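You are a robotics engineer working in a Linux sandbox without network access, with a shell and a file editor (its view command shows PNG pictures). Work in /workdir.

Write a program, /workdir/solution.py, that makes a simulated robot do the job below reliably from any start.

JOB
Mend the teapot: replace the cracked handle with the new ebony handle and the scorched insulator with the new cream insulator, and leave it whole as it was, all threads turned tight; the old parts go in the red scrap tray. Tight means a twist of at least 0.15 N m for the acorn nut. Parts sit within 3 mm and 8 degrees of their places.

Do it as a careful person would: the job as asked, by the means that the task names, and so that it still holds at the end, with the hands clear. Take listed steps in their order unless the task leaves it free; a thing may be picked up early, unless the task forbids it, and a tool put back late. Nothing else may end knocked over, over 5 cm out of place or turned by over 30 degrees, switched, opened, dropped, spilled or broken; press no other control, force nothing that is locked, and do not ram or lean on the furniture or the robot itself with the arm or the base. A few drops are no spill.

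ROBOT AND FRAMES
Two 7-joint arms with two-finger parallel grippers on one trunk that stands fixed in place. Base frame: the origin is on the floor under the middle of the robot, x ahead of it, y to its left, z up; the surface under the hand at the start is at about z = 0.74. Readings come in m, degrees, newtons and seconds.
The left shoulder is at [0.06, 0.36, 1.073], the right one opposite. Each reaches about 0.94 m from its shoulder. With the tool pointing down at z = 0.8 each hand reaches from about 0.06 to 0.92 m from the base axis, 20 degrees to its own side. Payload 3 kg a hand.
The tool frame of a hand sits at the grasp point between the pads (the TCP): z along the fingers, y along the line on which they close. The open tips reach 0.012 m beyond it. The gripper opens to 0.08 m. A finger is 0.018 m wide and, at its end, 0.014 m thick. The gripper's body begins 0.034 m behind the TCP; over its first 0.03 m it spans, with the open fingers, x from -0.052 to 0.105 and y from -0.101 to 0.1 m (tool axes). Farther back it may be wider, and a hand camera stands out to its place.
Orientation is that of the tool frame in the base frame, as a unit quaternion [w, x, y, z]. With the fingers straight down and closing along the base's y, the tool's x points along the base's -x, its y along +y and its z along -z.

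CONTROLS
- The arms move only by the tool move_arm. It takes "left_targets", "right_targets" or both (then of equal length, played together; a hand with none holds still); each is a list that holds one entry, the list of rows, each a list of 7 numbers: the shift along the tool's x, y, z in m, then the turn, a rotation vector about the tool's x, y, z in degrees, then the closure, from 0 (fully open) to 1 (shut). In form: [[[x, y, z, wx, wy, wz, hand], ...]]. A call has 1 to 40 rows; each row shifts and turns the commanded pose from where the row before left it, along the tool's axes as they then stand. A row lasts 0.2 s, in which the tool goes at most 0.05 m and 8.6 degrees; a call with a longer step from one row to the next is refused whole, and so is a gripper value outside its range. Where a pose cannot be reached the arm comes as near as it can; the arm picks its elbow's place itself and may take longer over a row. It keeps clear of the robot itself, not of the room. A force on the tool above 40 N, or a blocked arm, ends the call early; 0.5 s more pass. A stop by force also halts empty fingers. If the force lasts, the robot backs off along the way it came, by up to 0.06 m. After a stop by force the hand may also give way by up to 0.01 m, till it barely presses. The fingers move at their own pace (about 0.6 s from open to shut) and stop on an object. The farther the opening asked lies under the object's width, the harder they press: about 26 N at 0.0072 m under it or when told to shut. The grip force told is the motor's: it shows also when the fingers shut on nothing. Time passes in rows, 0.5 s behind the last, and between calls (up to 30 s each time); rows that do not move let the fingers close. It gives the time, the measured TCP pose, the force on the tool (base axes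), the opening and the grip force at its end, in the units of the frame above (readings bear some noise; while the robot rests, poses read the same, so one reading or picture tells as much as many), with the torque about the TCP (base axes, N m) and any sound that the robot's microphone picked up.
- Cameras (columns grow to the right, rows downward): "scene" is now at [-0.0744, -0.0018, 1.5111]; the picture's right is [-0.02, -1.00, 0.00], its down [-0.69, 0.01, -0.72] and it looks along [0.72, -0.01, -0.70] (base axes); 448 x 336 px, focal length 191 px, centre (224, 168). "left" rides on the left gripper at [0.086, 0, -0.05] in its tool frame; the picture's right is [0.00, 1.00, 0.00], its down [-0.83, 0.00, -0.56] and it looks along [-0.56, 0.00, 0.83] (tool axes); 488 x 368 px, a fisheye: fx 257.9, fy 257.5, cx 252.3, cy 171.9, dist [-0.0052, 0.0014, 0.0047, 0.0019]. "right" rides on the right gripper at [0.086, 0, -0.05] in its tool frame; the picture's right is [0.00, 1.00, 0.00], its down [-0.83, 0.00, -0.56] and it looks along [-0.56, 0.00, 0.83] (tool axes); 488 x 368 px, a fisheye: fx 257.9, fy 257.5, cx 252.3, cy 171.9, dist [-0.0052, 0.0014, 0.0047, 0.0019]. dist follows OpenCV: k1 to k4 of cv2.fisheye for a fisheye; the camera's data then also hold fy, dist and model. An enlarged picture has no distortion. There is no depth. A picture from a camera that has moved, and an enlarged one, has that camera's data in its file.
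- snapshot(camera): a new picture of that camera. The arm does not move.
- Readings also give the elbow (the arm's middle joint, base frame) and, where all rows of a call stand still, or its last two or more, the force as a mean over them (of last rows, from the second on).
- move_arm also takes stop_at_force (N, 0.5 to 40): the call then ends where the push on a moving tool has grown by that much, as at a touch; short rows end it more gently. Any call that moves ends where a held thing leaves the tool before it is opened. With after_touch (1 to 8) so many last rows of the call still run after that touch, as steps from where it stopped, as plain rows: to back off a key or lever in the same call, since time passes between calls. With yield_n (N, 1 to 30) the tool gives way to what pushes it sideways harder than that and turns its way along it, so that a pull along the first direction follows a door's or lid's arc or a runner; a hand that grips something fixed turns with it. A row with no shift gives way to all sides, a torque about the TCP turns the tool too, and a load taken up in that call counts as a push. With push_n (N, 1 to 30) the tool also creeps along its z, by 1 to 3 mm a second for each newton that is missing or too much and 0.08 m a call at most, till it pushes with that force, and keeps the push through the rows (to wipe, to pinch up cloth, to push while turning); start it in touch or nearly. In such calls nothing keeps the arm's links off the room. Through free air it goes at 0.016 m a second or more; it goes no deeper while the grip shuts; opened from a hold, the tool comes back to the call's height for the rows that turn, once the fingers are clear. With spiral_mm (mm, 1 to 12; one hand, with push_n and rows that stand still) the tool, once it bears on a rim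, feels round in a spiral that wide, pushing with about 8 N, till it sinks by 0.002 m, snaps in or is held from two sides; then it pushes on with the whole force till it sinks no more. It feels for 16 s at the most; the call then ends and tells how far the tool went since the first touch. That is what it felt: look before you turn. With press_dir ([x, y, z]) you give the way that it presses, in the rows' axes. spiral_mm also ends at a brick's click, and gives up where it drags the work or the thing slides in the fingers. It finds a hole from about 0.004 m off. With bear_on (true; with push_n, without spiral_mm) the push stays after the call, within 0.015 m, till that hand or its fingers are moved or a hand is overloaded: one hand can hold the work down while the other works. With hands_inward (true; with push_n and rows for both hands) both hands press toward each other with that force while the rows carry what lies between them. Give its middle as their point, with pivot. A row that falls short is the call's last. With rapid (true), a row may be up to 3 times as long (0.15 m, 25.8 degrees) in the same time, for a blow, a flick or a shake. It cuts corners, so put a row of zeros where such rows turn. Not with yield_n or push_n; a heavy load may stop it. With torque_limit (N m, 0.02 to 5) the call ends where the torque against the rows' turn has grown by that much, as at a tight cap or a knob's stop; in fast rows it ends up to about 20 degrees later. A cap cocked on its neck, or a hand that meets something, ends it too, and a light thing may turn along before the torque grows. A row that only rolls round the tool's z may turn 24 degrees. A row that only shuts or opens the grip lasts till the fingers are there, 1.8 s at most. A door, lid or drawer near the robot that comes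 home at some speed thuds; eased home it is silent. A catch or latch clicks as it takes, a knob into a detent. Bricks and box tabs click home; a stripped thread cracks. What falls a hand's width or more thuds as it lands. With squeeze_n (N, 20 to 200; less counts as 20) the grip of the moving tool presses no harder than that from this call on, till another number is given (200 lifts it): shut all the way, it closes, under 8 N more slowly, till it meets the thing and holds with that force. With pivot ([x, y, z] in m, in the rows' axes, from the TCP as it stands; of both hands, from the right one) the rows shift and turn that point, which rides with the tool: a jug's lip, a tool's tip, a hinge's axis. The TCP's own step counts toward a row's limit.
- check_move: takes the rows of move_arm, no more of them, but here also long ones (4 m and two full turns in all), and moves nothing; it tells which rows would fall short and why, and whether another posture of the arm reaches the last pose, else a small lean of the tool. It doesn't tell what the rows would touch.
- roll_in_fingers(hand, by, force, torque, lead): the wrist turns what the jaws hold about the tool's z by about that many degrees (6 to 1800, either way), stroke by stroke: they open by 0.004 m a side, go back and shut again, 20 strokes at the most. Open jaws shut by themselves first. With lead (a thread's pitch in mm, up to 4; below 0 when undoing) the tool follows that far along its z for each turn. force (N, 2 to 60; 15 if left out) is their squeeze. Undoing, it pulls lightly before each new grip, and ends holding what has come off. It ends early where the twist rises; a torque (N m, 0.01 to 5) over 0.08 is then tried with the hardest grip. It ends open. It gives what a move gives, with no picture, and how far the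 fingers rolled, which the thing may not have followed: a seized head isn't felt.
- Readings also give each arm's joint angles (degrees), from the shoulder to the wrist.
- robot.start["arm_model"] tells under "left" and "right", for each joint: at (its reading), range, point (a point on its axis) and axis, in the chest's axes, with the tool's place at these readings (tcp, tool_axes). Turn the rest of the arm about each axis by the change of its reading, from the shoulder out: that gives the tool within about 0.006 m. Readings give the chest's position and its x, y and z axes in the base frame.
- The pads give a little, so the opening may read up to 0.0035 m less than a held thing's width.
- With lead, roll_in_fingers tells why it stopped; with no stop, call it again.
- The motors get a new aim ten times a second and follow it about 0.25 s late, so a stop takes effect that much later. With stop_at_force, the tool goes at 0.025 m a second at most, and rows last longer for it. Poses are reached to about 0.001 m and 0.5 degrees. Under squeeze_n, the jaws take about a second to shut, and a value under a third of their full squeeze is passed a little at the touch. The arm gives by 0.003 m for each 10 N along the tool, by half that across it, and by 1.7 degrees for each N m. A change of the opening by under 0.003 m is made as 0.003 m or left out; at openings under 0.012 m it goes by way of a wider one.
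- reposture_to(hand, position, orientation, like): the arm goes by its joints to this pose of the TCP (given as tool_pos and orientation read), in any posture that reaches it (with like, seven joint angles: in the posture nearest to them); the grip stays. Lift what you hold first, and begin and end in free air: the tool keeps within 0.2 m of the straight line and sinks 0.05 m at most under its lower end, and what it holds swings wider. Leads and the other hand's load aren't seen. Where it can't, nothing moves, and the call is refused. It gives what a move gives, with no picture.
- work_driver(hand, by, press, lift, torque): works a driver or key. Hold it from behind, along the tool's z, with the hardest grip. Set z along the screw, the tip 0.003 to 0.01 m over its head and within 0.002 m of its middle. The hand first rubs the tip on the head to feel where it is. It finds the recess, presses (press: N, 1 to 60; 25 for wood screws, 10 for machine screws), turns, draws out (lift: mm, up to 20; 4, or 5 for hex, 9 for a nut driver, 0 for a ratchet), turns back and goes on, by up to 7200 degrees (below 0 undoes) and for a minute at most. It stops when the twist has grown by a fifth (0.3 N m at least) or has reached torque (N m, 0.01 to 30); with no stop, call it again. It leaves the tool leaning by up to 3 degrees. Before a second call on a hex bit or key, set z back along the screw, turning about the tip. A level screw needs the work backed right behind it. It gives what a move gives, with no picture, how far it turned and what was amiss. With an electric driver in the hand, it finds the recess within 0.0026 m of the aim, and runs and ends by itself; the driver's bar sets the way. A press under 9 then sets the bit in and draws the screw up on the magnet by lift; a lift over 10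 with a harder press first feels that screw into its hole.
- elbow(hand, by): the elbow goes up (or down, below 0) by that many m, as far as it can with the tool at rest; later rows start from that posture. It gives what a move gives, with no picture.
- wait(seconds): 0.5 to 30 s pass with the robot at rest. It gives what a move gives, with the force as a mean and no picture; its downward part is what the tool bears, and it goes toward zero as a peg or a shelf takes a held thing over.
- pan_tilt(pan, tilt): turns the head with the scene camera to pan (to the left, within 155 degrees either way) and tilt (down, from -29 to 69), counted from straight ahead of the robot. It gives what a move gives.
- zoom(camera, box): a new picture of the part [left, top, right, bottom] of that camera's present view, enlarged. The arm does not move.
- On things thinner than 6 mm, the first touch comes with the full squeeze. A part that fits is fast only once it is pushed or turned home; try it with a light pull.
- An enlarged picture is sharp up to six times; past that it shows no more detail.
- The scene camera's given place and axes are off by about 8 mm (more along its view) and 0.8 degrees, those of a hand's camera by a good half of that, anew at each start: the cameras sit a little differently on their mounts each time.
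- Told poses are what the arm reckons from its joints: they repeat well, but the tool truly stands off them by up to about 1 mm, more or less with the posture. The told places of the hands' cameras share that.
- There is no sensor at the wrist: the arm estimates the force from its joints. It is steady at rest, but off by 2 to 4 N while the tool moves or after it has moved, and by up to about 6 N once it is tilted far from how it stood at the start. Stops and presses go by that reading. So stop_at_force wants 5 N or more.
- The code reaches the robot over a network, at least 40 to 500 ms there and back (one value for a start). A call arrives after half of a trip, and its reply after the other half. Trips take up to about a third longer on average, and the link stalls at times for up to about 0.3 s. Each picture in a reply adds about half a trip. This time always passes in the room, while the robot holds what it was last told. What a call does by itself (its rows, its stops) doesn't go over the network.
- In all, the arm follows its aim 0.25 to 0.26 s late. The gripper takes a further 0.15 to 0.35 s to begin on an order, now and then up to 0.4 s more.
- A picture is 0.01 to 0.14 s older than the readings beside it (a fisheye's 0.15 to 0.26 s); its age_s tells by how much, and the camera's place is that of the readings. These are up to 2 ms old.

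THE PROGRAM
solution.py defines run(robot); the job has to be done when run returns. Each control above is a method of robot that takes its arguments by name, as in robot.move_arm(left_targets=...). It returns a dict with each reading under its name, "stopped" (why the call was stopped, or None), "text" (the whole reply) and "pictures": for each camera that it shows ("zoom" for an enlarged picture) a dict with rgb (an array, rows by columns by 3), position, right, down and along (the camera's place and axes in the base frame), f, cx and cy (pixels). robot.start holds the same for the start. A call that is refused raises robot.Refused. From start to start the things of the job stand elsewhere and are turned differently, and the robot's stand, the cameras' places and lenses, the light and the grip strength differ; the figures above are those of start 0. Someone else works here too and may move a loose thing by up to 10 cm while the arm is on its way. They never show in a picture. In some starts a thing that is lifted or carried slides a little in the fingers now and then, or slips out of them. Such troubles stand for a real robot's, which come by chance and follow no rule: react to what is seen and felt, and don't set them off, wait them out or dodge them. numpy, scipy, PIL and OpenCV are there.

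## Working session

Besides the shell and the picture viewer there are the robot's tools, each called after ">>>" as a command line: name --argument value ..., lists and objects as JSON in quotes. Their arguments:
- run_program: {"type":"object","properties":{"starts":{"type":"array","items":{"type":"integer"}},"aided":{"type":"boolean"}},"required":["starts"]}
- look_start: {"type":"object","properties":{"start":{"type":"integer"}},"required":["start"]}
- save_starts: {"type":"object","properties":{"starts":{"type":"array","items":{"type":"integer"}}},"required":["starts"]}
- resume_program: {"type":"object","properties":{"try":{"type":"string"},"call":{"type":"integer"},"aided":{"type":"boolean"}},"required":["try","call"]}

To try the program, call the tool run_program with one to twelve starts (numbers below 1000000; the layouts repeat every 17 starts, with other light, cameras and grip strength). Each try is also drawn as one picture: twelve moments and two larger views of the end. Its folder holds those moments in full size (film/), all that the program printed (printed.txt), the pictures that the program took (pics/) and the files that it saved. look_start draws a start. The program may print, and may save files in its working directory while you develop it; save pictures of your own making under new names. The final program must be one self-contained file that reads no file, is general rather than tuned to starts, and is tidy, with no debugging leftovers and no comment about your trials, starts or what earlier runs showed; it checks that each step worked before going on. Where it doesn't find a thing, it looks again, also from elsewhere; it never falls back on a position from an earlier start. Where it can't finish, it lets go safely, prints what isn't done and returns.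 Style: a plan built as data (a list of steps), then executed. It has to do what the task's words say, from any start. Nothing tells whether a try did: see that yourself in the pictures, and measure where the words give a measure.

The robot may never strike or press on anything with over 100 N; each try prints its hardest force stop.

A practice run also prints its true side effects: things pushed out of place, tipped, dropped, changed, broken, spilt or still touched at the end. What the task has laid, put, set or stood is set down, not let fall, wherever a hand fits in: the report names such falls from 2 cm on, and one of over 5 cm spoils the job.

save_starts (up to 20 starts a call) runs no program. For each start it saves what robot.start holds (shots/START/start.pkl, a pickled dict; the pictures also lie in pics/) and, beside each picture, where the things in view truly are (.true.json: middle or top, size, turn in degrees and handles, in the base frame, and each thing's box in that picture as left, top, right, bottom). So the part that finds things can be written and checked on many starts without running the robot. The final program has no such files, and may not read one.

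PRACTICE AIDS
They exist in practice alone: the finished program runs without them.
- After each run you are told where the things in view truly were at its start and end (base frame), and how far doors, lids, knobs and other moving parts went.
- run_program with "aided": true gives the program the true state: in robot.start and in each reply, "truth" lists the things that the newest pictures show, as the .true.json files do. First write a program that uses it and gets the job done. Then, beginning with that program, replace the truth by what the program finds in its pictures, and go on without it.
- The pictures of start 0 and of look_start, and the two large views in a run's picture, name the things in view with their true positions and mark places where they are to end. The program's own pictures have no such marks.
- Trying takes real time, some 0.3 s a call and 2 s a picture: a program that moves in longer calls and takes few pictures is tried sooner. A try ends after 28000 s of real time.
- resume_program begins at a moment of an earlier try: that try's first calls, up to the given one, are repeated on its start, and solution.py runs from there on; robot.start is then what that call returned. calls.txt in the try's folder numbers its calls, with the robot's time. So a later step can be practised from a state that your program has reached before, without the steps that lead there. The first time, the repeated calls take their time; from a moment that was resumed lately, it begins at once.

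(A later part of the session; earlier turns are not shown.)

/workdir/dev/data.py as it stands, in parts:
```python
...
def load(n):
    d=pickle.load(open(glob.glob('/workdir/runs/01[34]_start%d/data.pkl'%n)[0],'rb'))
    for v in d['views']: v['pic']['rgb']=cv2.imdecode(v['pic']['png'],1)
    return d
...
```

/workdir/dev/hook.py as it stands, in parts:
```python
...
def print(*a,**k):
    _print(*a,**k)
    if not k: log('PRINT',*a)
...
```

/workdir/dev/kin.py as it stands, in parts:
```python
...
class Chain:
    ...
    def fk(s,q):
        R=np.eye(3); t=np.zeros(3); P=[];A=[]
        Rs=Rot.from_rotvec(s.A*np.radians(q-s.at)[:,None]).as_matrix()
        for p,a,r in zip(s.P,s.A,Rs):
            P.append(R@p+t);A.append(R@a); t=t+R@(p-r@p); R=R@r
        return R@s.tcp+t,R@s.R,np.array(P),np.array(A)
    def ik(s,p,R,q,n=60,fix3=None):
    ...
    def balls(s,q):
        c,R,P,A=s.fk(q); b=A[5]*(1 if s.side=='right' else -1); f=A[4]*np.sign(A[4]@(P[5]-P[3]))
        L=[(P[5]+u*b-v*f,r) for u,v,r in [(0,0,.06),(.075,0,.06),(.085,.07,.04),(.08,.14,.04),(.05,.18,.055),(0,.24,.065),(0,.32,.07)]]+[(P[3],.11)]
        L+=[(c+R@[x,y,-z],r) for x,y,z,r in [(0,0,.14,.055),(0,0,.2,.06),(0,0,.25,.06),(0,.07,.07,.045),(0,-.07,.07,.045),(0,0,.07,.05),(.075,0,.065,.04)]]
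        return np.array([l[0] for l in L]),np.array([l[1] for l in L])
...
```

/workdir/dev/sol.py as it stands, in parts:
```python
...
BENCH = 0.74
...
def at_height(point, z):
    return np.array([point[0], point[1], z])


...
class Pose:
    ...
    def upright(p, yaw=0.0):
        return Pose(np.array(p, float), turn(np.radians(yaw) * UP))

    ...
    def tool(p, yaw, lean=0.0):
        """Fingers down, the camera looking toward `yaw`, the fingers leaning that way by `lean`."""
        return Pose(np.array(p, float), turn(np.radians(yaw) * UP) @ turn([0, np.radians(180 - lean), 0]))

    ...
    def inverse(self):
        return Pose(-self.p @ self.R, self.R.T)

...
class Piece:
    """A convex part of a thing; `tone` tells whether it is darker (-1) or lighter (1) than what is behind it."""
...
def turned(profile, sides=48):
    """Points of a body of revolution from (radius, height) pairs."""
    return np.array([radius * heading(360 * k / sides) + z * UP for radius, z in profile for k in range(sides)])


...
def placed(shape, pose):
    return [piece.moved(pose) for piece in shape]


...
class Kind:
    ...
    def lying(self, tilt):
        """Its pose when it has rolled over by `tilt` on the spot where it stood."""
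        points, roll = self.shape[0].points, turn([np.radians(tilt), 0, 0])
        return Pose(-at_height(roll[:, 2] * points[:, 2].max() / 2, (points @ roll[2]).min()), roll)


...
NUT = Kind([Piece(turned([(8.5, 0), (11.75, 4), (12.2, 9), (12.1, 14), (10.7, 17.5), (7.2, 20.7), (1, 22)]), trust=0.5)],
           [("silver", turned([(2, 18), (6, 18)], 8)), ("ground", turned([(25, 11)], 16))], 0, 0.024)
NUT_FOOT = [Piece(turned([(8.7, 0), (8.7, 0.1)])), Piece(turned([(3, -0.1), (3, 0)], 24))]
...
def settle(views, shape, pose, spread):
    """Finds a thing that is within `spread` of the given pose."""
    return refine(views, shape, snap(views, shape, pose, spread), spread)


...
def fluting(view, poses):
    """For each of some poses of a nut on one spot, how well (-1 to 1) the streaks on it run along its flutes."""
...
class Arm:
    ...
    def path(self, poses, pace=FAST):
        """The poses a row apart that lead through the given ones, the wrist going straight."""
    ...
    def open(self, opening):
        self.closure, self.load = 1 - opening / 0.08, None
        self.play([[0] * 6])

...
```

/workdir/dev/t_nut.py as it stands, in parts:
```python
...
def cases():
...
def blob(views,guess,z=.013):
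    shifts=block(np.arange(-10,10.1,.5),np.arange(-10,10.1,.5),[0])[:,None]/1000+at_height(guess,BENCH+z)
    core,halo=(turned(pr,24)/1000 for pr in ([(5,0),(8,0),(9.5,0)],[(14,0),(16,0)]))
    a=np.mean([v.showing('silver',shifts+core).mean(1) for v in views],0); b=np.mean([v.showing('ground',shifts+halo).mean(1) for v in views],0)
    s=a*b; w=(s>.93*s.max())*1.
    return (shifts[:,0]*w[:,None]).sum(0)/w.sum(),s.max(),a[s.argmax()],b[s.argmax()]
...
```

```bash
cd /workdir
cat > /tmp/t.py <<'E'
import sys; sys.path.insert(0,'/workdir/dev')
from t_nut import *
NECK=[Piece(turned([(8.5,0),(8.5,2)]))]
for k,V,c,tilt,yaw in cases():
    if tilt not in (48,90) or k[-3:] in('048','053'): continue
    p,s,a,b=blob(V,c); poses=[Pose.upright(at_height(p,BENCH),y) for y in range(0,360,5)]
    st=np.mean([fluting(v,[e@NUT.lying(90) for e in poses]) for v in V],0); i=st.argmax()%36
    print(k,tilt,((p-c)*1e3).round(1))
    for j in (i,i+36):
        e=poses[j]; o='  yaw %4d axis %s'%(e.yaw,(e@NUT.lying(90)).R[:,2].round(1))
        o+=' flute '+' '.join('%.2f'%np.mean([fluting(v,[e@NUT.lying(t)]) for v in V]) for t in (30,48,70,90))
        for nm,S in (('foot',NUT_FOOT),('neck',NECK),('body',NUT.shape),('both',NECK+[Piece(turned([(10,2.2),(11.75,4),(12.2,9),(12.1,14),(10.7,17.5),(7.2,20.7),(1,22)]))])):
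            P,q=settle(V,placed(S,NUT.lying(90)),e,[.003,.004,.001,0,0,.15]); o+=' %s %.2f %s'%(nm,q,((P.p-c)[:2]*1e3).round(0))
        print(o)
E
python3 /tmp/t.py
```

```text
020_start10/drop06 48 [ 0.6  1.  -1. ]
  yaw   10 axis [ 0.2 -1.   0. ] flute 0.44 0.61 0.62 0.55 foot 0.26 [2. 0.] neck 0.21 [1. 0.] body 0.27 [ 0. -0.] both 0.26 [0. 0.]
  yaw -170 axis [-0.2  1.   0. ] flute -0.12 0.09 0.35 0.48 foot 0.25 [-1.  2.] neck 0.25 [-1.  2.] body 0.33 [-1.  2.] both 0.30 [-0.  2.]
024_start18/insp040 90 [ 2.9 -0.2  1. ]
  yaw   95 axis [1.  0.1 0. ] flute 0.24 0.34 0.39 0.43 foot 0.32 [8. 0.] neck 0.36 [6. 2.] body 0.42 [3. 0.] both 0.39 [3. 0.]
  yaw  -85 axis [-1.  -0.1  0. ] flute -0.08 0.11 0.24 0.29 foot 0.51 [ 1. -0.] neck 0.61 [1. 0.] body 0.52 [ 1. -0.] both 0.57 [ 1. -0.]
024_start18/insp058 90 [ 2.7 -0.2  1. ]
  yaw   95 axis [1.  0.1 0. ] flute 0.25 0.36 0.40 0.43 foot 0.29 [8. 3.] neck 0.34 [5. 2.] body 0.39 [2. 1.] both 0.33 [2. 1.]
  yaw  -85 axis [-1.  -0.1  0. ] flute -0.08 0.10 0.25 0.30 foot 0.62 [ 1. -0.] neck 0.63 [ 1. -0.] body 0.55 [ 1. -0.] both 0.59 [ 1. -0.]
024_start19/insp035 90 [ 2.4 -0.2  1. ]
  yaw  110 axis [0.9 0.3 0. ] flute 0.17 0.34 0.43 0.47 foot 0.32 [8. 1.] neck 0.37 [6. 3.] body 0.25 [-0. -0.] both 0.24 [ 0. -0.]
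  yaw  -69 axis [-0.9 -0.3  0. ] flute 0.00 0.22 0.36 0.40 foot 0.54 [-1. -1.] neck 0.51 [-1. -2.] body 0.24 [-1. -4.] both 0.43 [ 1. -0.]
```

```bash
cd /workdir; cat dev/kin.py; cat dev/dry.py
```

```text
import numpy as np,pickle
from scipy.spatial.transform import Rotation as Rot
np.set_printoptions(suppress=True,linewidth=200,precision=3)
def down(yaw, tilt=0.0):
    return (Rot.from_euler('z', yaw, degrees=True) * Rot.from_quat([0, 1, 0, 0]) * Rot.from_euler('y', tilt, degrees=True)).as_matrix()
class Chain:
    def __init__(s,start,side):
        m=start['arm_model'][side]; s.side=side
        s.at=np.array(m['at']); s.range=np.array(m['range']); s.P=np.array(m['point'])+start['chest position']; s.A=np.array(m['axis']); s.A/=np.linalg.norm(s.A,axis=1)[:,None]
        s.tcp=np.array(m['tcp'])+start['chest position']; s.R=np.array(m['tool_axes']).T
    def fk(s,q):
        R=np.eye(3); t=np.zeros(3); P=[];A=[]
        Rs=Rot.from_rotvec(s.A*np.radians(q-s.at)[:,None]).as_matrix()
        for p,a,r in zip(s.P,s.A,Rs):
            P.append(R@p+t);A.append(R@a); t=t+R@(p-r@p); R=R@r
        return R@s.tcp+t,R@s.R,np.array(P),np.array(A)
    def ik(s,p,R,q,n=60,fix3=None):
        q=np.array(q,float)
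        if fix3 is not None: q[2]=fix3
        for i in range(n):
            c,Rc,P,A=s.fk(q)
            e=np.r_[p-c,0.3*Rot.from_matrix(R@Rc.T).as_rotvec()]
            err=np.linalg.norm(e)
            if err<2e-4: break
            J=np.vstack([np.cross(A,c-P).T,0.3*A.T])
            if fix3 is not None: J[:,2]=0
            q=np.clip(q+np.degrees(J.T@np.linalg.solve(J@J.T+1e-4*np.eye(6),e*min(1,0.06/err))),s.range[:,0]+3,s.range[:,1]-3)
        return q,err
    def balls(s,q):
        c,R,P,A=s.fk(q); b=A[5]*(1 if s.side=='right' else -1); f=A[4]*np.sign(A[4]@(P[5]-P[3]))
        L=[(P[5]+u*b-v*f,r) for u,v,r in [(0,0,.06),(.075,0,.06),(.085,.07,.04),(.08,.14,.04),(.05,.18,.055),(0,.24,.065),(0,.32,.07)]]+[(P[3],.11)]
        L+=[(c+R@[x,y,-z],r) for x,y,z,r in [(0,0,.14,.055),(0,0,.2,.06),(0,0,.25,.06),(0,.07,.07,.045),(0,-.07,.07,.045),(0,0,.07,.05),(.075,0,.065,.04)]]
        return np.array([l[0] for l in L]),np.array([l[1] for l in L])
def gap(a,b):
    D=np.linalg.norm(a[0][:,None]-b[0],axis=2)-a[1][:,None]-b[1]; return round(D.min(),3),tuple(map(int,np.unravel_index(D.argmin(),D.shape)))
if __name__=='__main__':
    st=pickle.load(open('shots/0/start.pkl','rb')); L=Chain(st,'left');R=Chain(st,'right'); Z=np.array([0,0,1.])
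    print(L.fk(np.array([35.8,31.3,-17.1,97.9,11.1,52.7,89.2]))[0])
    for f in (-20,0,20):
        ql,e=L.ik(np.array([.732,.16,.8155]),down(-140,-20),[20,20,0,100,0,60,-100],fix3=f); qr,e2=R.ik(np.array([.607,.047,.975]),down(-66),R.at)
        print('crash',ql,qr,gap(L.balls(ql),R.balls(qr)))
    qr,e=R.ik(np.array([.599,.051,.884]),down(38,-60),R.at); 
    for y in (-230,-120,-50):
        ql,e=L.ik(np.array([.684,.118,.909]),down(y),[20,20,0,100,0,60,y+25]); print('ok',gap(L.balls(ql),R.balls(qr)))
    for C in [(0.724,-0.081),(.705,.069),(.52,.22),(.51,.046),(.62,.1),(.66,.19)]:
      C=np.array([*C,0]); print(C)
      for sd in range(40,141,20):
        s=np.array([np.cos(np.radians(sd)),np.sin(np.radians(sd)),0]); out=[]
        for H,W,P,N,az,tl in [(L,R,C+.106*s+.815*Z,C-.044*s,sd-180,(30,45,60)),(R,L,C-.064*s+.885*Z,C+.044*s,sd,(50,65))]:
          for t in tl:
            best=None
            for f in (0,20,40):
                qh,e=H.ik(P,down(az,-t),[20,20,0,100,0,60,-70],fix3=f)
                g=9
                for y in (-90,-45,0,45,90):
                  for z in (.909,.96):
                    qw,e2=W.ik(N+z*Z,down(y),[20,20,0,100,0,60,0],fix3=20)
                    g=min(g,gap(H.balls(qh),W.balls(qw))[0])
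                out.append('%4d%s'%(g*1000,'!' if e>1e-3 or qh[3]<45 else ('w' if e2>1e-3 else ' ')))
            out.append('|')
        print(' ',sd,''.join(out))
import sys,time,traceback; sys.path.insert(0,'/workdir/dev')
from t_spot import *
import sol
class Fake:
    class Refused(Exception): pass
    def __init__(s,n):
        s.start=FR(n).start; s.d=dict(s.start); s.t=0; s.bad={}; s.step=0
    def move_arm(s,**kw):
        a='left' if 'left_targets' in kw else 'right'; arm=s.job.arms[a]; P=arm.pose; rows=kw[a+'_targets'][0]; assert 1<=len(rows)<=40
        who='/'.join([f.name for f in traceback.extract_stack()[:-1] if f.name not in('play','go','arrive','<lambda>')][-2:])
        obs=s.job.obstacles() if s.job.standing() else None
        for r in rows:
            r=np.array(r); assert np.linalg.norm(r[:3])<=.05 and (np.linalg.norm(r[3:6])<=8.6 or abs(r[5])<=24 and not r[3:5].any()),r
            P=P.nudged(np.r_[r[:3],np.radians(r[3:6])]); s.t+=.2
            e=flat(P(WRIST)-arm.shoulder); w=abs(arm.angles(P)[0]-arm.easy_yaw(P.p))
            for k,v,b in (('far',e*1e3,e>REACH+.004),('near',-e*1e3,e<.27),('wrist',w,w>WRIST_PLAY+6)):
                if b: s.bad[s.step,who,k]=max(s.bad.get((s.step,who,k),-1e9),round(v))
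            if obs is not None and not any(k in who for k in('grasp','spin','comes_free','lift_off','lower','peck','steadied','move_pot','resistance','open','shut','roll','put_on','fit')):
                c=clearance(P,obs)
                if c<.003 and not who.endswith('set_down'): s.bad[s.step,who,'clear']=round(c*1e3)
        s.t+=.8; x,y,z,w=Rotation.from_matrix(P.R).as_quat()
        s.d.update({a+'_tool_pos':P.p,a+'_orientation':[w,x,y,z],a+'_opening':max(.022,.08*(1-rows[-1][6])),'stopped':None}); return s.d
class V0:
    def __init__(s): s.blockers=[]
    def shows(s,*a): return True
def dry(n,setup=None,verbose=False):
    d=load(n); T=d['truth']; r=Fake(n); J=r.job=Job(r); out=[]
    V=[View(x['pic'],J.head) for x in d['views'] if x['tag'] in('tile','potfar','barfar','ringfar','trayfar')]; J.map_bench(V)
    for name,tn in NAMES.items(): J.things[name].pose=Pose.upright(at_height(T[tn]['centre'],BENCH),T[tn]['yaw']+180)
    t=T['teapot leaflet']; J.things['leaflet'].pose=Pose.upright(at_height(t['centre'],BENCH),t['yaw']+90)@Pose(np.array([-.0965,0,0]))
    m=Mount(); J.portraits=[View(x['pic'],m) for x in d['views'] if x['tag'] in('pot',)][:4]
    J.home=J.pot.pose; th=J.things; th["ebony handle"].seat, th["new insulator"].seat = th["cracked handle"].seat, th["scorched insulator"].seat
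    def jspot(thing,*a): return True
    J.spot=jspot; J.map_bench=lambda v:0; J.resistance=lambda a:.3
    for a in J.arms.values(): a.look=lambda *a,**k:V0(); a.park()
    sol.settle=lambda v,s,p,sp:(p,.9); sol.lie_of=lambda v,k,g,o:(g,0); sol.print=lambda *a:0
    def tell(name,fmt):
        old=getattr(J,name)
        def f(*a,**k):
            t=time.time(); x=old(*a,**k); out.append(fmt(x)+('(%.0fs)'%(time.time()-t) if time.time()-t>1.5 else '')); return x
        setattr(J,name,f)
    tell('work_place',lambda P:'' if P is J.pot.pose else 'W%d,%d/%d'%(*P.p[:2]*1e3,P.yaw))
    tell('best_grip',lambda g:'G-' if not g else 'G%s%.0f%s'%(g.arm.side[0],g.awkwardness,'' if g.square else '!'))
    tell('free_place',lambda P:'F%d,%d'%(*P.p[:2]*1e3,))
    for a in J.arms.values():
        def lower(goal,force=6,a=a,old=a.lower):
            if a.load and a.load.kind is NUT and goal.p[2]>.85 and flat((goal@a.held).p-J.pot.pose(a.load.seat.p))>.003: old(goal.raised(.005)); return .003
            return old(goal,force)
        a.lower=lower
    if setup: setup(J,r)
    for i,step in list(enumerate(PLAN))[5:]:
        r.step=i
        try: step[1](J,*step[2:])
        except Trouble as e: out.append('FAIL %d %s'%(i,e)); break
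    print(n,'home %d,%d/%d'%(*J.home.p[:2]*1e3,J.home.yaw),*filter(None,out),'back %d'%(flat(J.pot.pose.p-J.home.p)*1e3),'t%d'%r.t); 
    if r.bad: print('    ',r.bad)
if __name__=='__main__':
    for n in ([int(a) for a in sys.argv[1:]] or STARTS): dry(n)
```

```bash
cd /workdir && cat > /tmp/t.py <<'E'
import sys; sys.path.insert(0,'/workdir/dev')
from kin import *; from sol import *
st=pickle.load(open('shots/0/start.pkl','rb')); L=Chain(st,'left'); print(L.range, L.at)
for p,yaw,lean in (((.786,.003,.79),-175,-22),((.786,.003,.79),-26,18),((.66,.2,.755),0,0),((.70,.0,.755),-30,0),((.70,.0,.755),-180,0),((.6,.3,.755),0,-46),((.6,.3,.755),0,26),((.6,.3,.755),-180,-46),((.6,.3,.755),-180,26),((.75,.3,.755),-180,-33),((.6,.3,.755),-90,-46),((.6,.3,.755),-90,26)):
    T=Pose.tool(p,yaw,lean)
    for f in (-20,20):
        q,e=L.ik(T.p,T.R,[20,20,0,100,0,60,yaw+25],fix3=f,n=200); B,r=L.balls(q); c,R,P,A=L.fk(q)
        print(p,yaw,lean,'q',q.round(0),'e%.3f'%e,'j6',((P[5]-T.p)*1e3).round(0),'tool',(T.inverse()(P[5])*1e3).round(0),'elb',P[3].round(2),'low',(B[:6,2]-r[:6]).round(3))
E
python3 /tmp/t.py; sed -n 1,5p runs/024_start19/calls.txt | cut -c1-200; awk '$1>=351 && $1<=392' runs/024_start19/log.txt | grep -v "   T " | cut -c1-200
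```

```text
[[-164.  164.]
 [ -99.   99.]
 [-164.  164.]
 [   6.  174.]
 [-164.  164.]
 [ -33.  179.]
 [-209.  119.]] [  3.03 -25.33   3.19 141.55   1.52  63.82   5.22]
(0.786, 0.003, 0.79) -175 -22 q [  41.   64.  -20.   69.    8.   31. -146.] e0.000 j6 [-149.   37.  165.] tool [ -73.  -49. -207.] elb [0.32 0.17 1.14] low [0.895 0.879 0.941 0.987 1.004 1.043]
(0.786, 0.003, 0.79) -175 -22 q [  14.   65.   20.   67.  -47.   38. -121.] e0.000 j6 [-125.   65.  175.] tool [ -45.  -76. -207.] elb [0.36 0.26 1.14] low [0.905 0.881 0.94  0.985 1.004 1.046]
(0.786, 0.003, 0.79) -26 18 q [ 40.  64. -20.  68.  29.  34. -14.] e0.000 j6 [-140.   45.  170.] tool [  86.  -21. -207.] elb [0.32 0.18 1.14] low [0.9   0.906 0.97  1.014 1.021 1.045]
(0.786, 0.003, 0.79) -26 18 q [ 12.  64.  20.  68. -29.  34.  14.] e0.000 j6 [-121.   83.  171.] tool [  85.   22. -207.] elb [0.37 0.27 1.14] low [0.901 0.895 0.958 1.002 1.014 1.045]
(0.66, 0.2, 0.755) 0 0 q [ 35.  44. -20. 108.  26.  33.  -2.] e0.000 j6 [-88.  -3. 207.] tool [  88.   -3. -207.] elb [0.3  0.22 1.25] low [0.902 0.902 0.981 1.04  1.059 1.099]
(0.66, 0.2, 0.755) 0 0 q [ -5.  44.  20. 108. -26.  33.  32.] e0.000 j6 [-75.  47. 207.] tool [  75.   47. -207.] elb [0.34 0.36 1.25] low [0.902 0.902 0.981 1.04  1.059 1.099]
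(0.7, 0.0, 0.755) -30 0 q [ 44.  61. -20.  75.  23.  48. -12.] e0.000 j6 [-84.  27. 207.] tool [  86.  -18. -207.] elb [0.31 0.16 1.16] low [0.902 0.902 0.968 1.015 1.026 1.056]
(0.7, 0.0, 0.755) -30 0 q [ 15.  61.  20.  75. -23.  48.  11.] e0.000 j6 [-67.  58. 207.] tool [  86.   17. -207.] elb [0.36 0.25 1.16] low [0.902 0.902 0.968 1.015 1.026 1.056]
(0.7, 0.0, 0.755) -180 0 q [  44.   61.  -20.   75.   23.   48. -162.] e0.000 j6 [-84.  27. 207.] tool [ -84.  -27. -207.] elb [0.31 0.16 1.16] low [0.902 0.902 0.968 1.015 1.026 1.056]
(0.7, 0.0, 0.755) -180 0 q [  15.   61.   20.   75.  -23.   48. -139.] e0.000 j6 [-67.  58. 207.] tool [ -67.  -58. -207.] elb [0.36 0.25 1.16] low [0.902 0.902 0.968 1.015 1.026 1.056]
(0.6, 0.3, 0.755) 0 -46 q [ 20.  58. -20.  81.  18.  91.  -6.] e0.000 j6 [ 88.  -9. 207.] tool [  88.   -9. -207.] elb [0.36 0.28 1.18] low [0.902 0.896 0.965 1.014 1.029 1.065]
(0.6, 0.3, 0.755) 0 -46 q [-10.  58.  20.  81. -11.  90.  13.] e0.000 j6 [ 89.  19. 206.] tool [  86.   19. -207.] elb [0.37 0.39 1.18] low [0.901 0.912 0.983 1.032 1.04  1.064]
(0.6, 0.3, 0.755) 0 26 q [ 23.  39. -20. 137. -23. -21.  33.] e0.000 j6 [-157.   48.  154.] tool [  74.   48. -207.] elb [0.31 0.29 1.27] low [0.849 0.831 0.916 0.985 1.016 1.077]
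(0.6, 0.3, 0.755) 0 26 q [ -22.   39.   20.  122. -118.   10.  108.] e0.000 j6 [-66.  84. 198.] tool [ -27.   84. -207.] elb [0.31 0.43 1.27] low [0.893 0.862 0.941 1.007 1.041 1.106]
(0.6, 0.3, 0.755) -180 -46 q [  29.   48.  -20.  141.    1.  -30. -159.] e0.139 j6 [-218.   32.   94.] tool [ -84.  -32. -222.] elb [0.32 0.24 1.23] low [0.789 0.77  0.854 0.923 0.954 1.014]
(0.6, 0.3, 0.755) -180 -46 q [ -16.   35.   20.  127. -161.   29.  -23.] e0.010 j6 [-93.  35. 202.] tool [  81.  -35. -207.] elb [0.3  0.4  1.29] low [0.897 0.875 0.957 1.023 1.054 1.114]
(0.6, 0.3, 0.755) -180 26 q [  24.   44.  -20.  104.   19.   62. -187.] e0.000 j6 [ 12. -10. 224.] tool [ -87.   10. -207.] elb [0.32 0.27 1.25] low [0.919 0.916 0.992 1.048 1.067 1.108]
(0.6, 0.3, 0.755) -180 26 q [ -13.   44.   20.  104.  -13.   61. -166.] e0.000 j6 [ 14.  22. 223.] tool [ -85.  -22. -207.] elb [0.34 0.39 1.25] low [0.918 0.927 1.004 1.06  1.075 1.108]
(0.75, 0.3, 0.755) -180 -33 q [  31.   55.  -20.   96.   95.    4. -206.] e0.229 j6 [-137.  -83.  157.] tool [ -29.   83. -207.] elb [0.34 0.23 1.19] low [0.852 0.891 0.973 1.029 1.032 1.046]
(0.75, 0.3, 0.755) -180 -33 q [ -19.   54.   20.   97. -100.   10.  -94.] e0.000 j6 [-118.   88.  170.] tool [  -7.  -88. -207.] elb [0.35 0.43 1.2 ] low [0.865 0.824 0.896 0.956 0.99  1.057]
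(0.6, 0.3, 0.755) -90 -46 q [ 37.  43. -20. 113. -39.  51. -38.] e0.000 j6 [ -54. -101.  194.] tool [  69.  -54. -207.] elb [0.3  0.22 1.25] low [0.889 0.855 0.932 0.996 1.029 1.094]
(0.6, 0.3, 0.755) -90 -46 q [ -1.  44.  20. 110. -65.  68. -26.] e0.000 j6 [-38. -94. 201.] tool [  79.  -38. -207.] elb [0.33 0.34 1.25] low [0.896 0.873 0.95  1.011 1.04  1.097]
(0.6, 0.3, 0.755) -90 26 q [  22.   37.  -20.  120.   65.   42. -140.] e0.000 j6 [-56.  30. 216.] tool [ -68.  -56. -207.] elb [0.3  0.29 1.28] low [0.911 0.932 1.017 1.078 1.09  1.119]
(0.6, 0.3, 0.755) -90 26 q [ -18.   36.   20.  124.   34.   26. -123.] e0.000 j6 [-74.  48. 207.] tool [ -47.  -74. -207.] elb [0.31 0.41 1.28] low [0.902 0.93  1.017 1.079 1.089 1.115]
1 2.7 s move_arm
2 6.0 s move_arm
3 7.4 s pan_tilt
4 7.7 s snapshot
5 8.3 s zoom
351   695 FIT take [81] [636.2 322.2 740. ] yaw -3.5 q0.40
352   697   L grasp/go [636.1 322.2 772.7] y-4 o44.1 F [ 0.5 -0.1 -0.9] Tz 0.2
353   698   L grasp/go [636.2 322.7 755. ] y-4 o44.1 F [ 1.6  0.  -0.8] Tz 0.18
354   700   L grasp/shut [636.2 322.9 755. ] y-3 o23.8 F [ 2.1 -0.1 -1.2] Tz 0.12
355   702   L take/go [636.  323.4 775.3] y-3 o23.8 F [ 0.1 -0.3 -0.6] Tz 0.11
356   709   L travel/go [621.5 326.2 987.3] y-177 o23.8 F [ 0.6  0.2 -0.6] Tz 0.2 left hand out of reach, approached as far as the arm can: row 30 (row 30: joint 5 at its end (1 is at the shoulder); s
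357   711   L arrive/go [621.9 321.4 965.4] y-177 o23.8 F [ 1.2 -1.  -1.5] Tz 0.46 left hand out of reach, approached as far as the arm can: row 3 (row 3: joint 3, 5 at its end (1 is at the shoulder);
357   711 PRINT setup the left arm falls short
357   711 TROUBLE
360   713   L carry/go [599.7 307.6 880.3] y-176 o23.8 F [-0.1 -0.7  0.6] Tz 0.47 left hand out of reach, approached as far as the arm can: row 5 (row 5: joint 3, 5 at its end (1 is at the shoulder); 
361   717   L arrive/go [603.6 309.8 775.2] y-176 o23.4 F [ 1.3  0.9 -2.1] Tz 0.03 left hand out of reach, approached as far as the arm can: row 12 (row 12: joint 1, 3, 6 at its end (1 is at the shoul
362   721   L lower/go [591.8 310.6 756.1] y-176 o23.4 F [ 0.5 -1.2  1.5] Tz 0.25 STOP stopped in row 16 (left hand): the force on the tool changed by as much as was asked; the commanded pose now lies
363   722   L set_down/open [591.7 310.6 756.1] y-176 o36.3 F [ 0.5 -1.   1.4] Tz 0.25
364   724   L set_down/go [591.7 311.3 772.5] y-176 o36.3 F [ 1.8 -0.1 -0.6] Tz 0.27 left hand out of reach, approached as far as the arm can: row 3 (row 3: joint 1, 3, 6 at its end (1 is at the shoul
366   725   L travel/go [590.3 312.6 780.8] y-176 o36.3 F [ 0.9  0.2 -0.7] Tz 0.31 left hand out of reach, approached as far as the arm can: row 1 (row 1: joint 1, 3, 6 at its end (1 is at the shoulde
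367   726   L arrive/go [590.1 313.8 784.1] y-174 o36.3 F [ 0.8  0.6 -0.4] Tz 0.3 left hand out of reach, approached as far as the arm can: row 1 (row 1: joint 1, 3, 6 at its end (1 is at the shoulder
367   726 PRINT ready: the left arm falls short
367   726 TROUBLE
370   728   L back_off/go [589.9 315.  788.7] y-174 o36.3 F [ 1.   0.1 -1.5] Tz 0.13 left hand out of reach, approached as far as the arm can: row 1 (row 1: joint 1, 3, 6 at its end (1 is at the shoul
371   729   L travel/go [589.8 315.2 792.6] y-174 o36.3 F [ 1.  -1.3 -1.1] Tz 0.14 left hand out of reach, approached as far as the arm can: row 1 (row 1: joint 1, 3, 5, 6 at its end (1 is at the shou
372   730   L arrive/go [589.7 316.1 793.4] y-172 o36.3 F [ 2.5  0.3 -1.7] Tz 0.17 left hand out of reach, approached as far as the arm can: row 1 (row 1: joint 1, 3, 5, 6 at its end (1 is at the shou
372   730 PRINT ready: the left arm falls short
372   730 TROUBLE
375   732   L back_off/go [587.8 318.5 804.2] y-172 o36.3 F [ 1.5 -0.5 -1.7] Tz 0.13 left hand out of reach, approached as far as the arm can: row 2 (row 2: joint 1, 3, 5, 6 at its end (1 is at the sh
376   733   L travel/go [586.4 318.2 816. ] y-172 o36.3 F [ 1.5 -0.9 -0.8] Tz 0.09 left hand out of reach, approached as far as the arm can: row 1 (row 1: joint 1, 3, 5, 6 at its end (1 is at the shou
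377   734   L arrive/go [584.3 320.1 818.8] y-168 o36.3 F [ 2.1 -0.6  0.2] Tz 0.01 left hand out of reach, approached as far as the arm can: row 1 (row 1: joint 1, 3, 5, 6 at its end (1 is at the shou
377   734 PRINT ready: the left arm falls short
378   734 PRINT DROP acorn 593,311,751 -71/0 -> False acorn 593,311,751 -71/0 10s
378   734 ===== 22 new insulator
379   735   L park/go [583.2 320.5 828.8] y-168 o36.3 F [ 2.2 -2.  -0.9] Tz 0.2 left hand out of reach, approached as far as the arm can: row 1 (row 1: joint 5, 6 at its end (1 is at the shoulder); sh
380   739   R travel/go [751.3 -72.6 989.7] y22 o45.2 F [ 2.4 -0.7  0.3] Tz 0.02
381   740   R arrive/go [753.  -73.5 989.1] y22 o45.2 F [ 2.3 -0.1  0.2] Tz 0.01
382   740 SPOT new insulator [82] [789.5 -58.9 740. ] yaw 0.0
382   740 BEST_GRIP left awk 54 [-210.  -22.] sq False
383   745   R park/go [ 409.3 -581.3 1119.7] y-0 o45.2 F [ 0.6  0.  -0.2] Tz -0.01
384   746   L travel/go [582.2 320.5 837.9] y-168 o44.5 F [ 1.9  0.2 -1.4] Tz 0.14 left hand out of reach, approached as far as the arm can: row 1 (row 1: joint 5, 6 at its end (1 is at the shoulder);
385   748   L arrive/go [603.4 283.9 832.9] y-173 o44.5 F [ 1.5  0.  -1.1] Tz 0.24 left hand out of reach, approached as far as the arm can: row 4 (row 4: joint 5, 6 at its end (1 is at the shoulder);
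385   748 PRINT pick: the left arm falls short
385   748 TROUBLE
388   750   L back_off/go [601.9 285.2 843. ] y-173 o44.5 F [ 1.  -1.  -1.4] Tz 0.1 left hand out of reach, approached as far as the arm can: row 2 (row 2: joint 5, 6 at its end (1 is at the shoulder)
389   751   L park/go [600.7 286.4 853.8] y-173 o44.5 F [ 0.4 -1.3 -0.2] Tz 0.11 left hand out of reach, approached as far as the arm can: row 1 (row 1: joint 5, 6 at its end (1 is at the shoulder); s
390   755   R travel/go [752.2 -73.9 987.1] y22 o45.2 F [1.6 0.8 0.5] Tz -0.2
391   756   R arrive/go [752.2 -73.9 990.3] y23 o45.2 F [ 0.9 -0.1  0.5] Tz -0.18
392   756 SPOT new insulator [83] [789.2 -59.2 740. ] yaw 0.0
392   756 BEST_GRIP left awk 54 [-210.  -22.] sq False
```

```bash
cd /workdir
cat > /tmp/t.py <<'E'
import sys; sys.path.insert(0,'/workdir/dev')
from kin import *; from sol import *
st=pickle.load(open('shots/0/start.pkl','rb')); L=Chain(st,'left')
for z in (.755,.91,.99):
  print('z',z,'rows: wrist dist; cols lean -46 -22 0 10 18 26 33 46')
  for d in (.28,.33,.4,.45,.5,.55,.6,.65,.7,.75,.78):
    o=[]
    for lean in (-46,-22,0,10,18,26,33,46):
        T=Pose.tool((.06+d+.17*np.sin(np.radians(lean)),.36,z),0,lean); L.range[5,0]=-90
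        q,e=L.ik(T.p,T.R,[0,30,0,100,0,40,0],fix3=0,n=100); o.append('%4d%s'%(q[5],'!' if e>1e-3 else ' '))
    print(' %.2f'%d,*o)
E
python3 /tmp/t.py; python3 - <<'E'
import json,glob
for f in glob.glob('/workdir/shots/0/pics/*scene.true.json')[:1]:
    d=json.load(open(f))
    for t in (d if isinstance(d,list) else d['things']): print(t['name'],t.get('centre'),t.get('size'))
E
```

```text
z 0.755 rows: wrist dist; cols lean -46 -22 0 10 18 26 33 46
 0.28   44    19    -8!  -23!  -35   -46   -56   -73 
 0.33   49    25    -2   -16   -27   -38   -48   -64 
 0.40   57    32     5    -7   -18   -29   -38   -54 
 0.45   62    37    10    -2   -12   -22   -31   -47 
 0.50   67    42    16     3    -6   -16   -25   -40 
 0.55   73    47    21     9     0   -10   -19   -34 
 0.60   79    53    27    14     5    -4   -12   -27 
 0.65   86    59    33    21    11     2    -5   -19 
 0.70   95    66    40    28    18     9     1   -11 
 0.75  116!   76    49    37    27    19    11     1 
 0.78  134!   89    56    44    35    27    21    24!
z 0.91 rows: wrist dist; cols lean -46 -22 0 10 18 26 33 46
 0.28   78    59!   35!   21!    8!   -7!  -21!  -47!
 0.33   77    57    32    17     5    -8   -20   -42 
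 0.40   80    57    32    18     7    -5   -16   -36 
 0.45   82    59    33    20     9    -2   -12   -31 
 0.50   85    61    36    23    12     1    -8   -26 
 0.55   89    65    39    26    16     5    -4   -21 
 0.60   94    69    43    30    20     9     0   -16 
 0.65  100    73    47    35    25    14     5   -10 
 0.70  107    80    53    41    30    20    12    -3 
 0.75  122    88    60    48    38    28    19     4 
 0.78  135!   98    67    54    44    34    25    12 
z 0.99 rows: wrist dist; cols lean -46 -22 0 10 18 26 33 46
 0.28   95    77    54!   41!   29!   16!    3!  -23!
 0.33   93    73    49    36    24    11    -1   -24 
 0.40   93    71    46    33    22    10    -1   -22 
 0.45   94    72    46    33    22    10     0   -19 
 0.50   96    73    48    35    24    12     2   -16 
 0.55   99    75    50    37    26    15     5   -12 
 0.60  103    78    53    40    29    19     9    -8 
 0.65  108    83    57    44    34    23    14    -2 
 0.70  116    89    62    49    39    28    19     3 
 0.75  137!   98    69    56    46    35    26    10 
 0.78  143!  107!   76    62    52    41    32    17 
silver teapot [0.669, 0.107, 0.822] [0.187, 0.136, 0.164]
cream insulator [0.845, 0.268, 0.745] [0.022, 0.02, 0.011]
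cream insulator [0.615, 0.064, 0.873] [0.022, 0.02, 0.011]
ebony handle [0.802, 0.366, 0.748] [0.132, 0.022, 0.016]
acorn nut [0.684, 0.118, 0.906] [0.025, 0.024, 0.022]
acorn nut [0.615, 0.064, 0.906] [0.025, 0.024, 0.022]
cracked handle [0.649, 0.091, 0.887] [0.132, 0.022, 0.016]
scorched insulator [0.684, 0.118, 0.873] [0.022, 0.02, 0.011]
pot scrap None [0.184, 0.114]
red scrap tray [0.75, -0.14, 0.752] [0.19, 0.12, 0.024]
```

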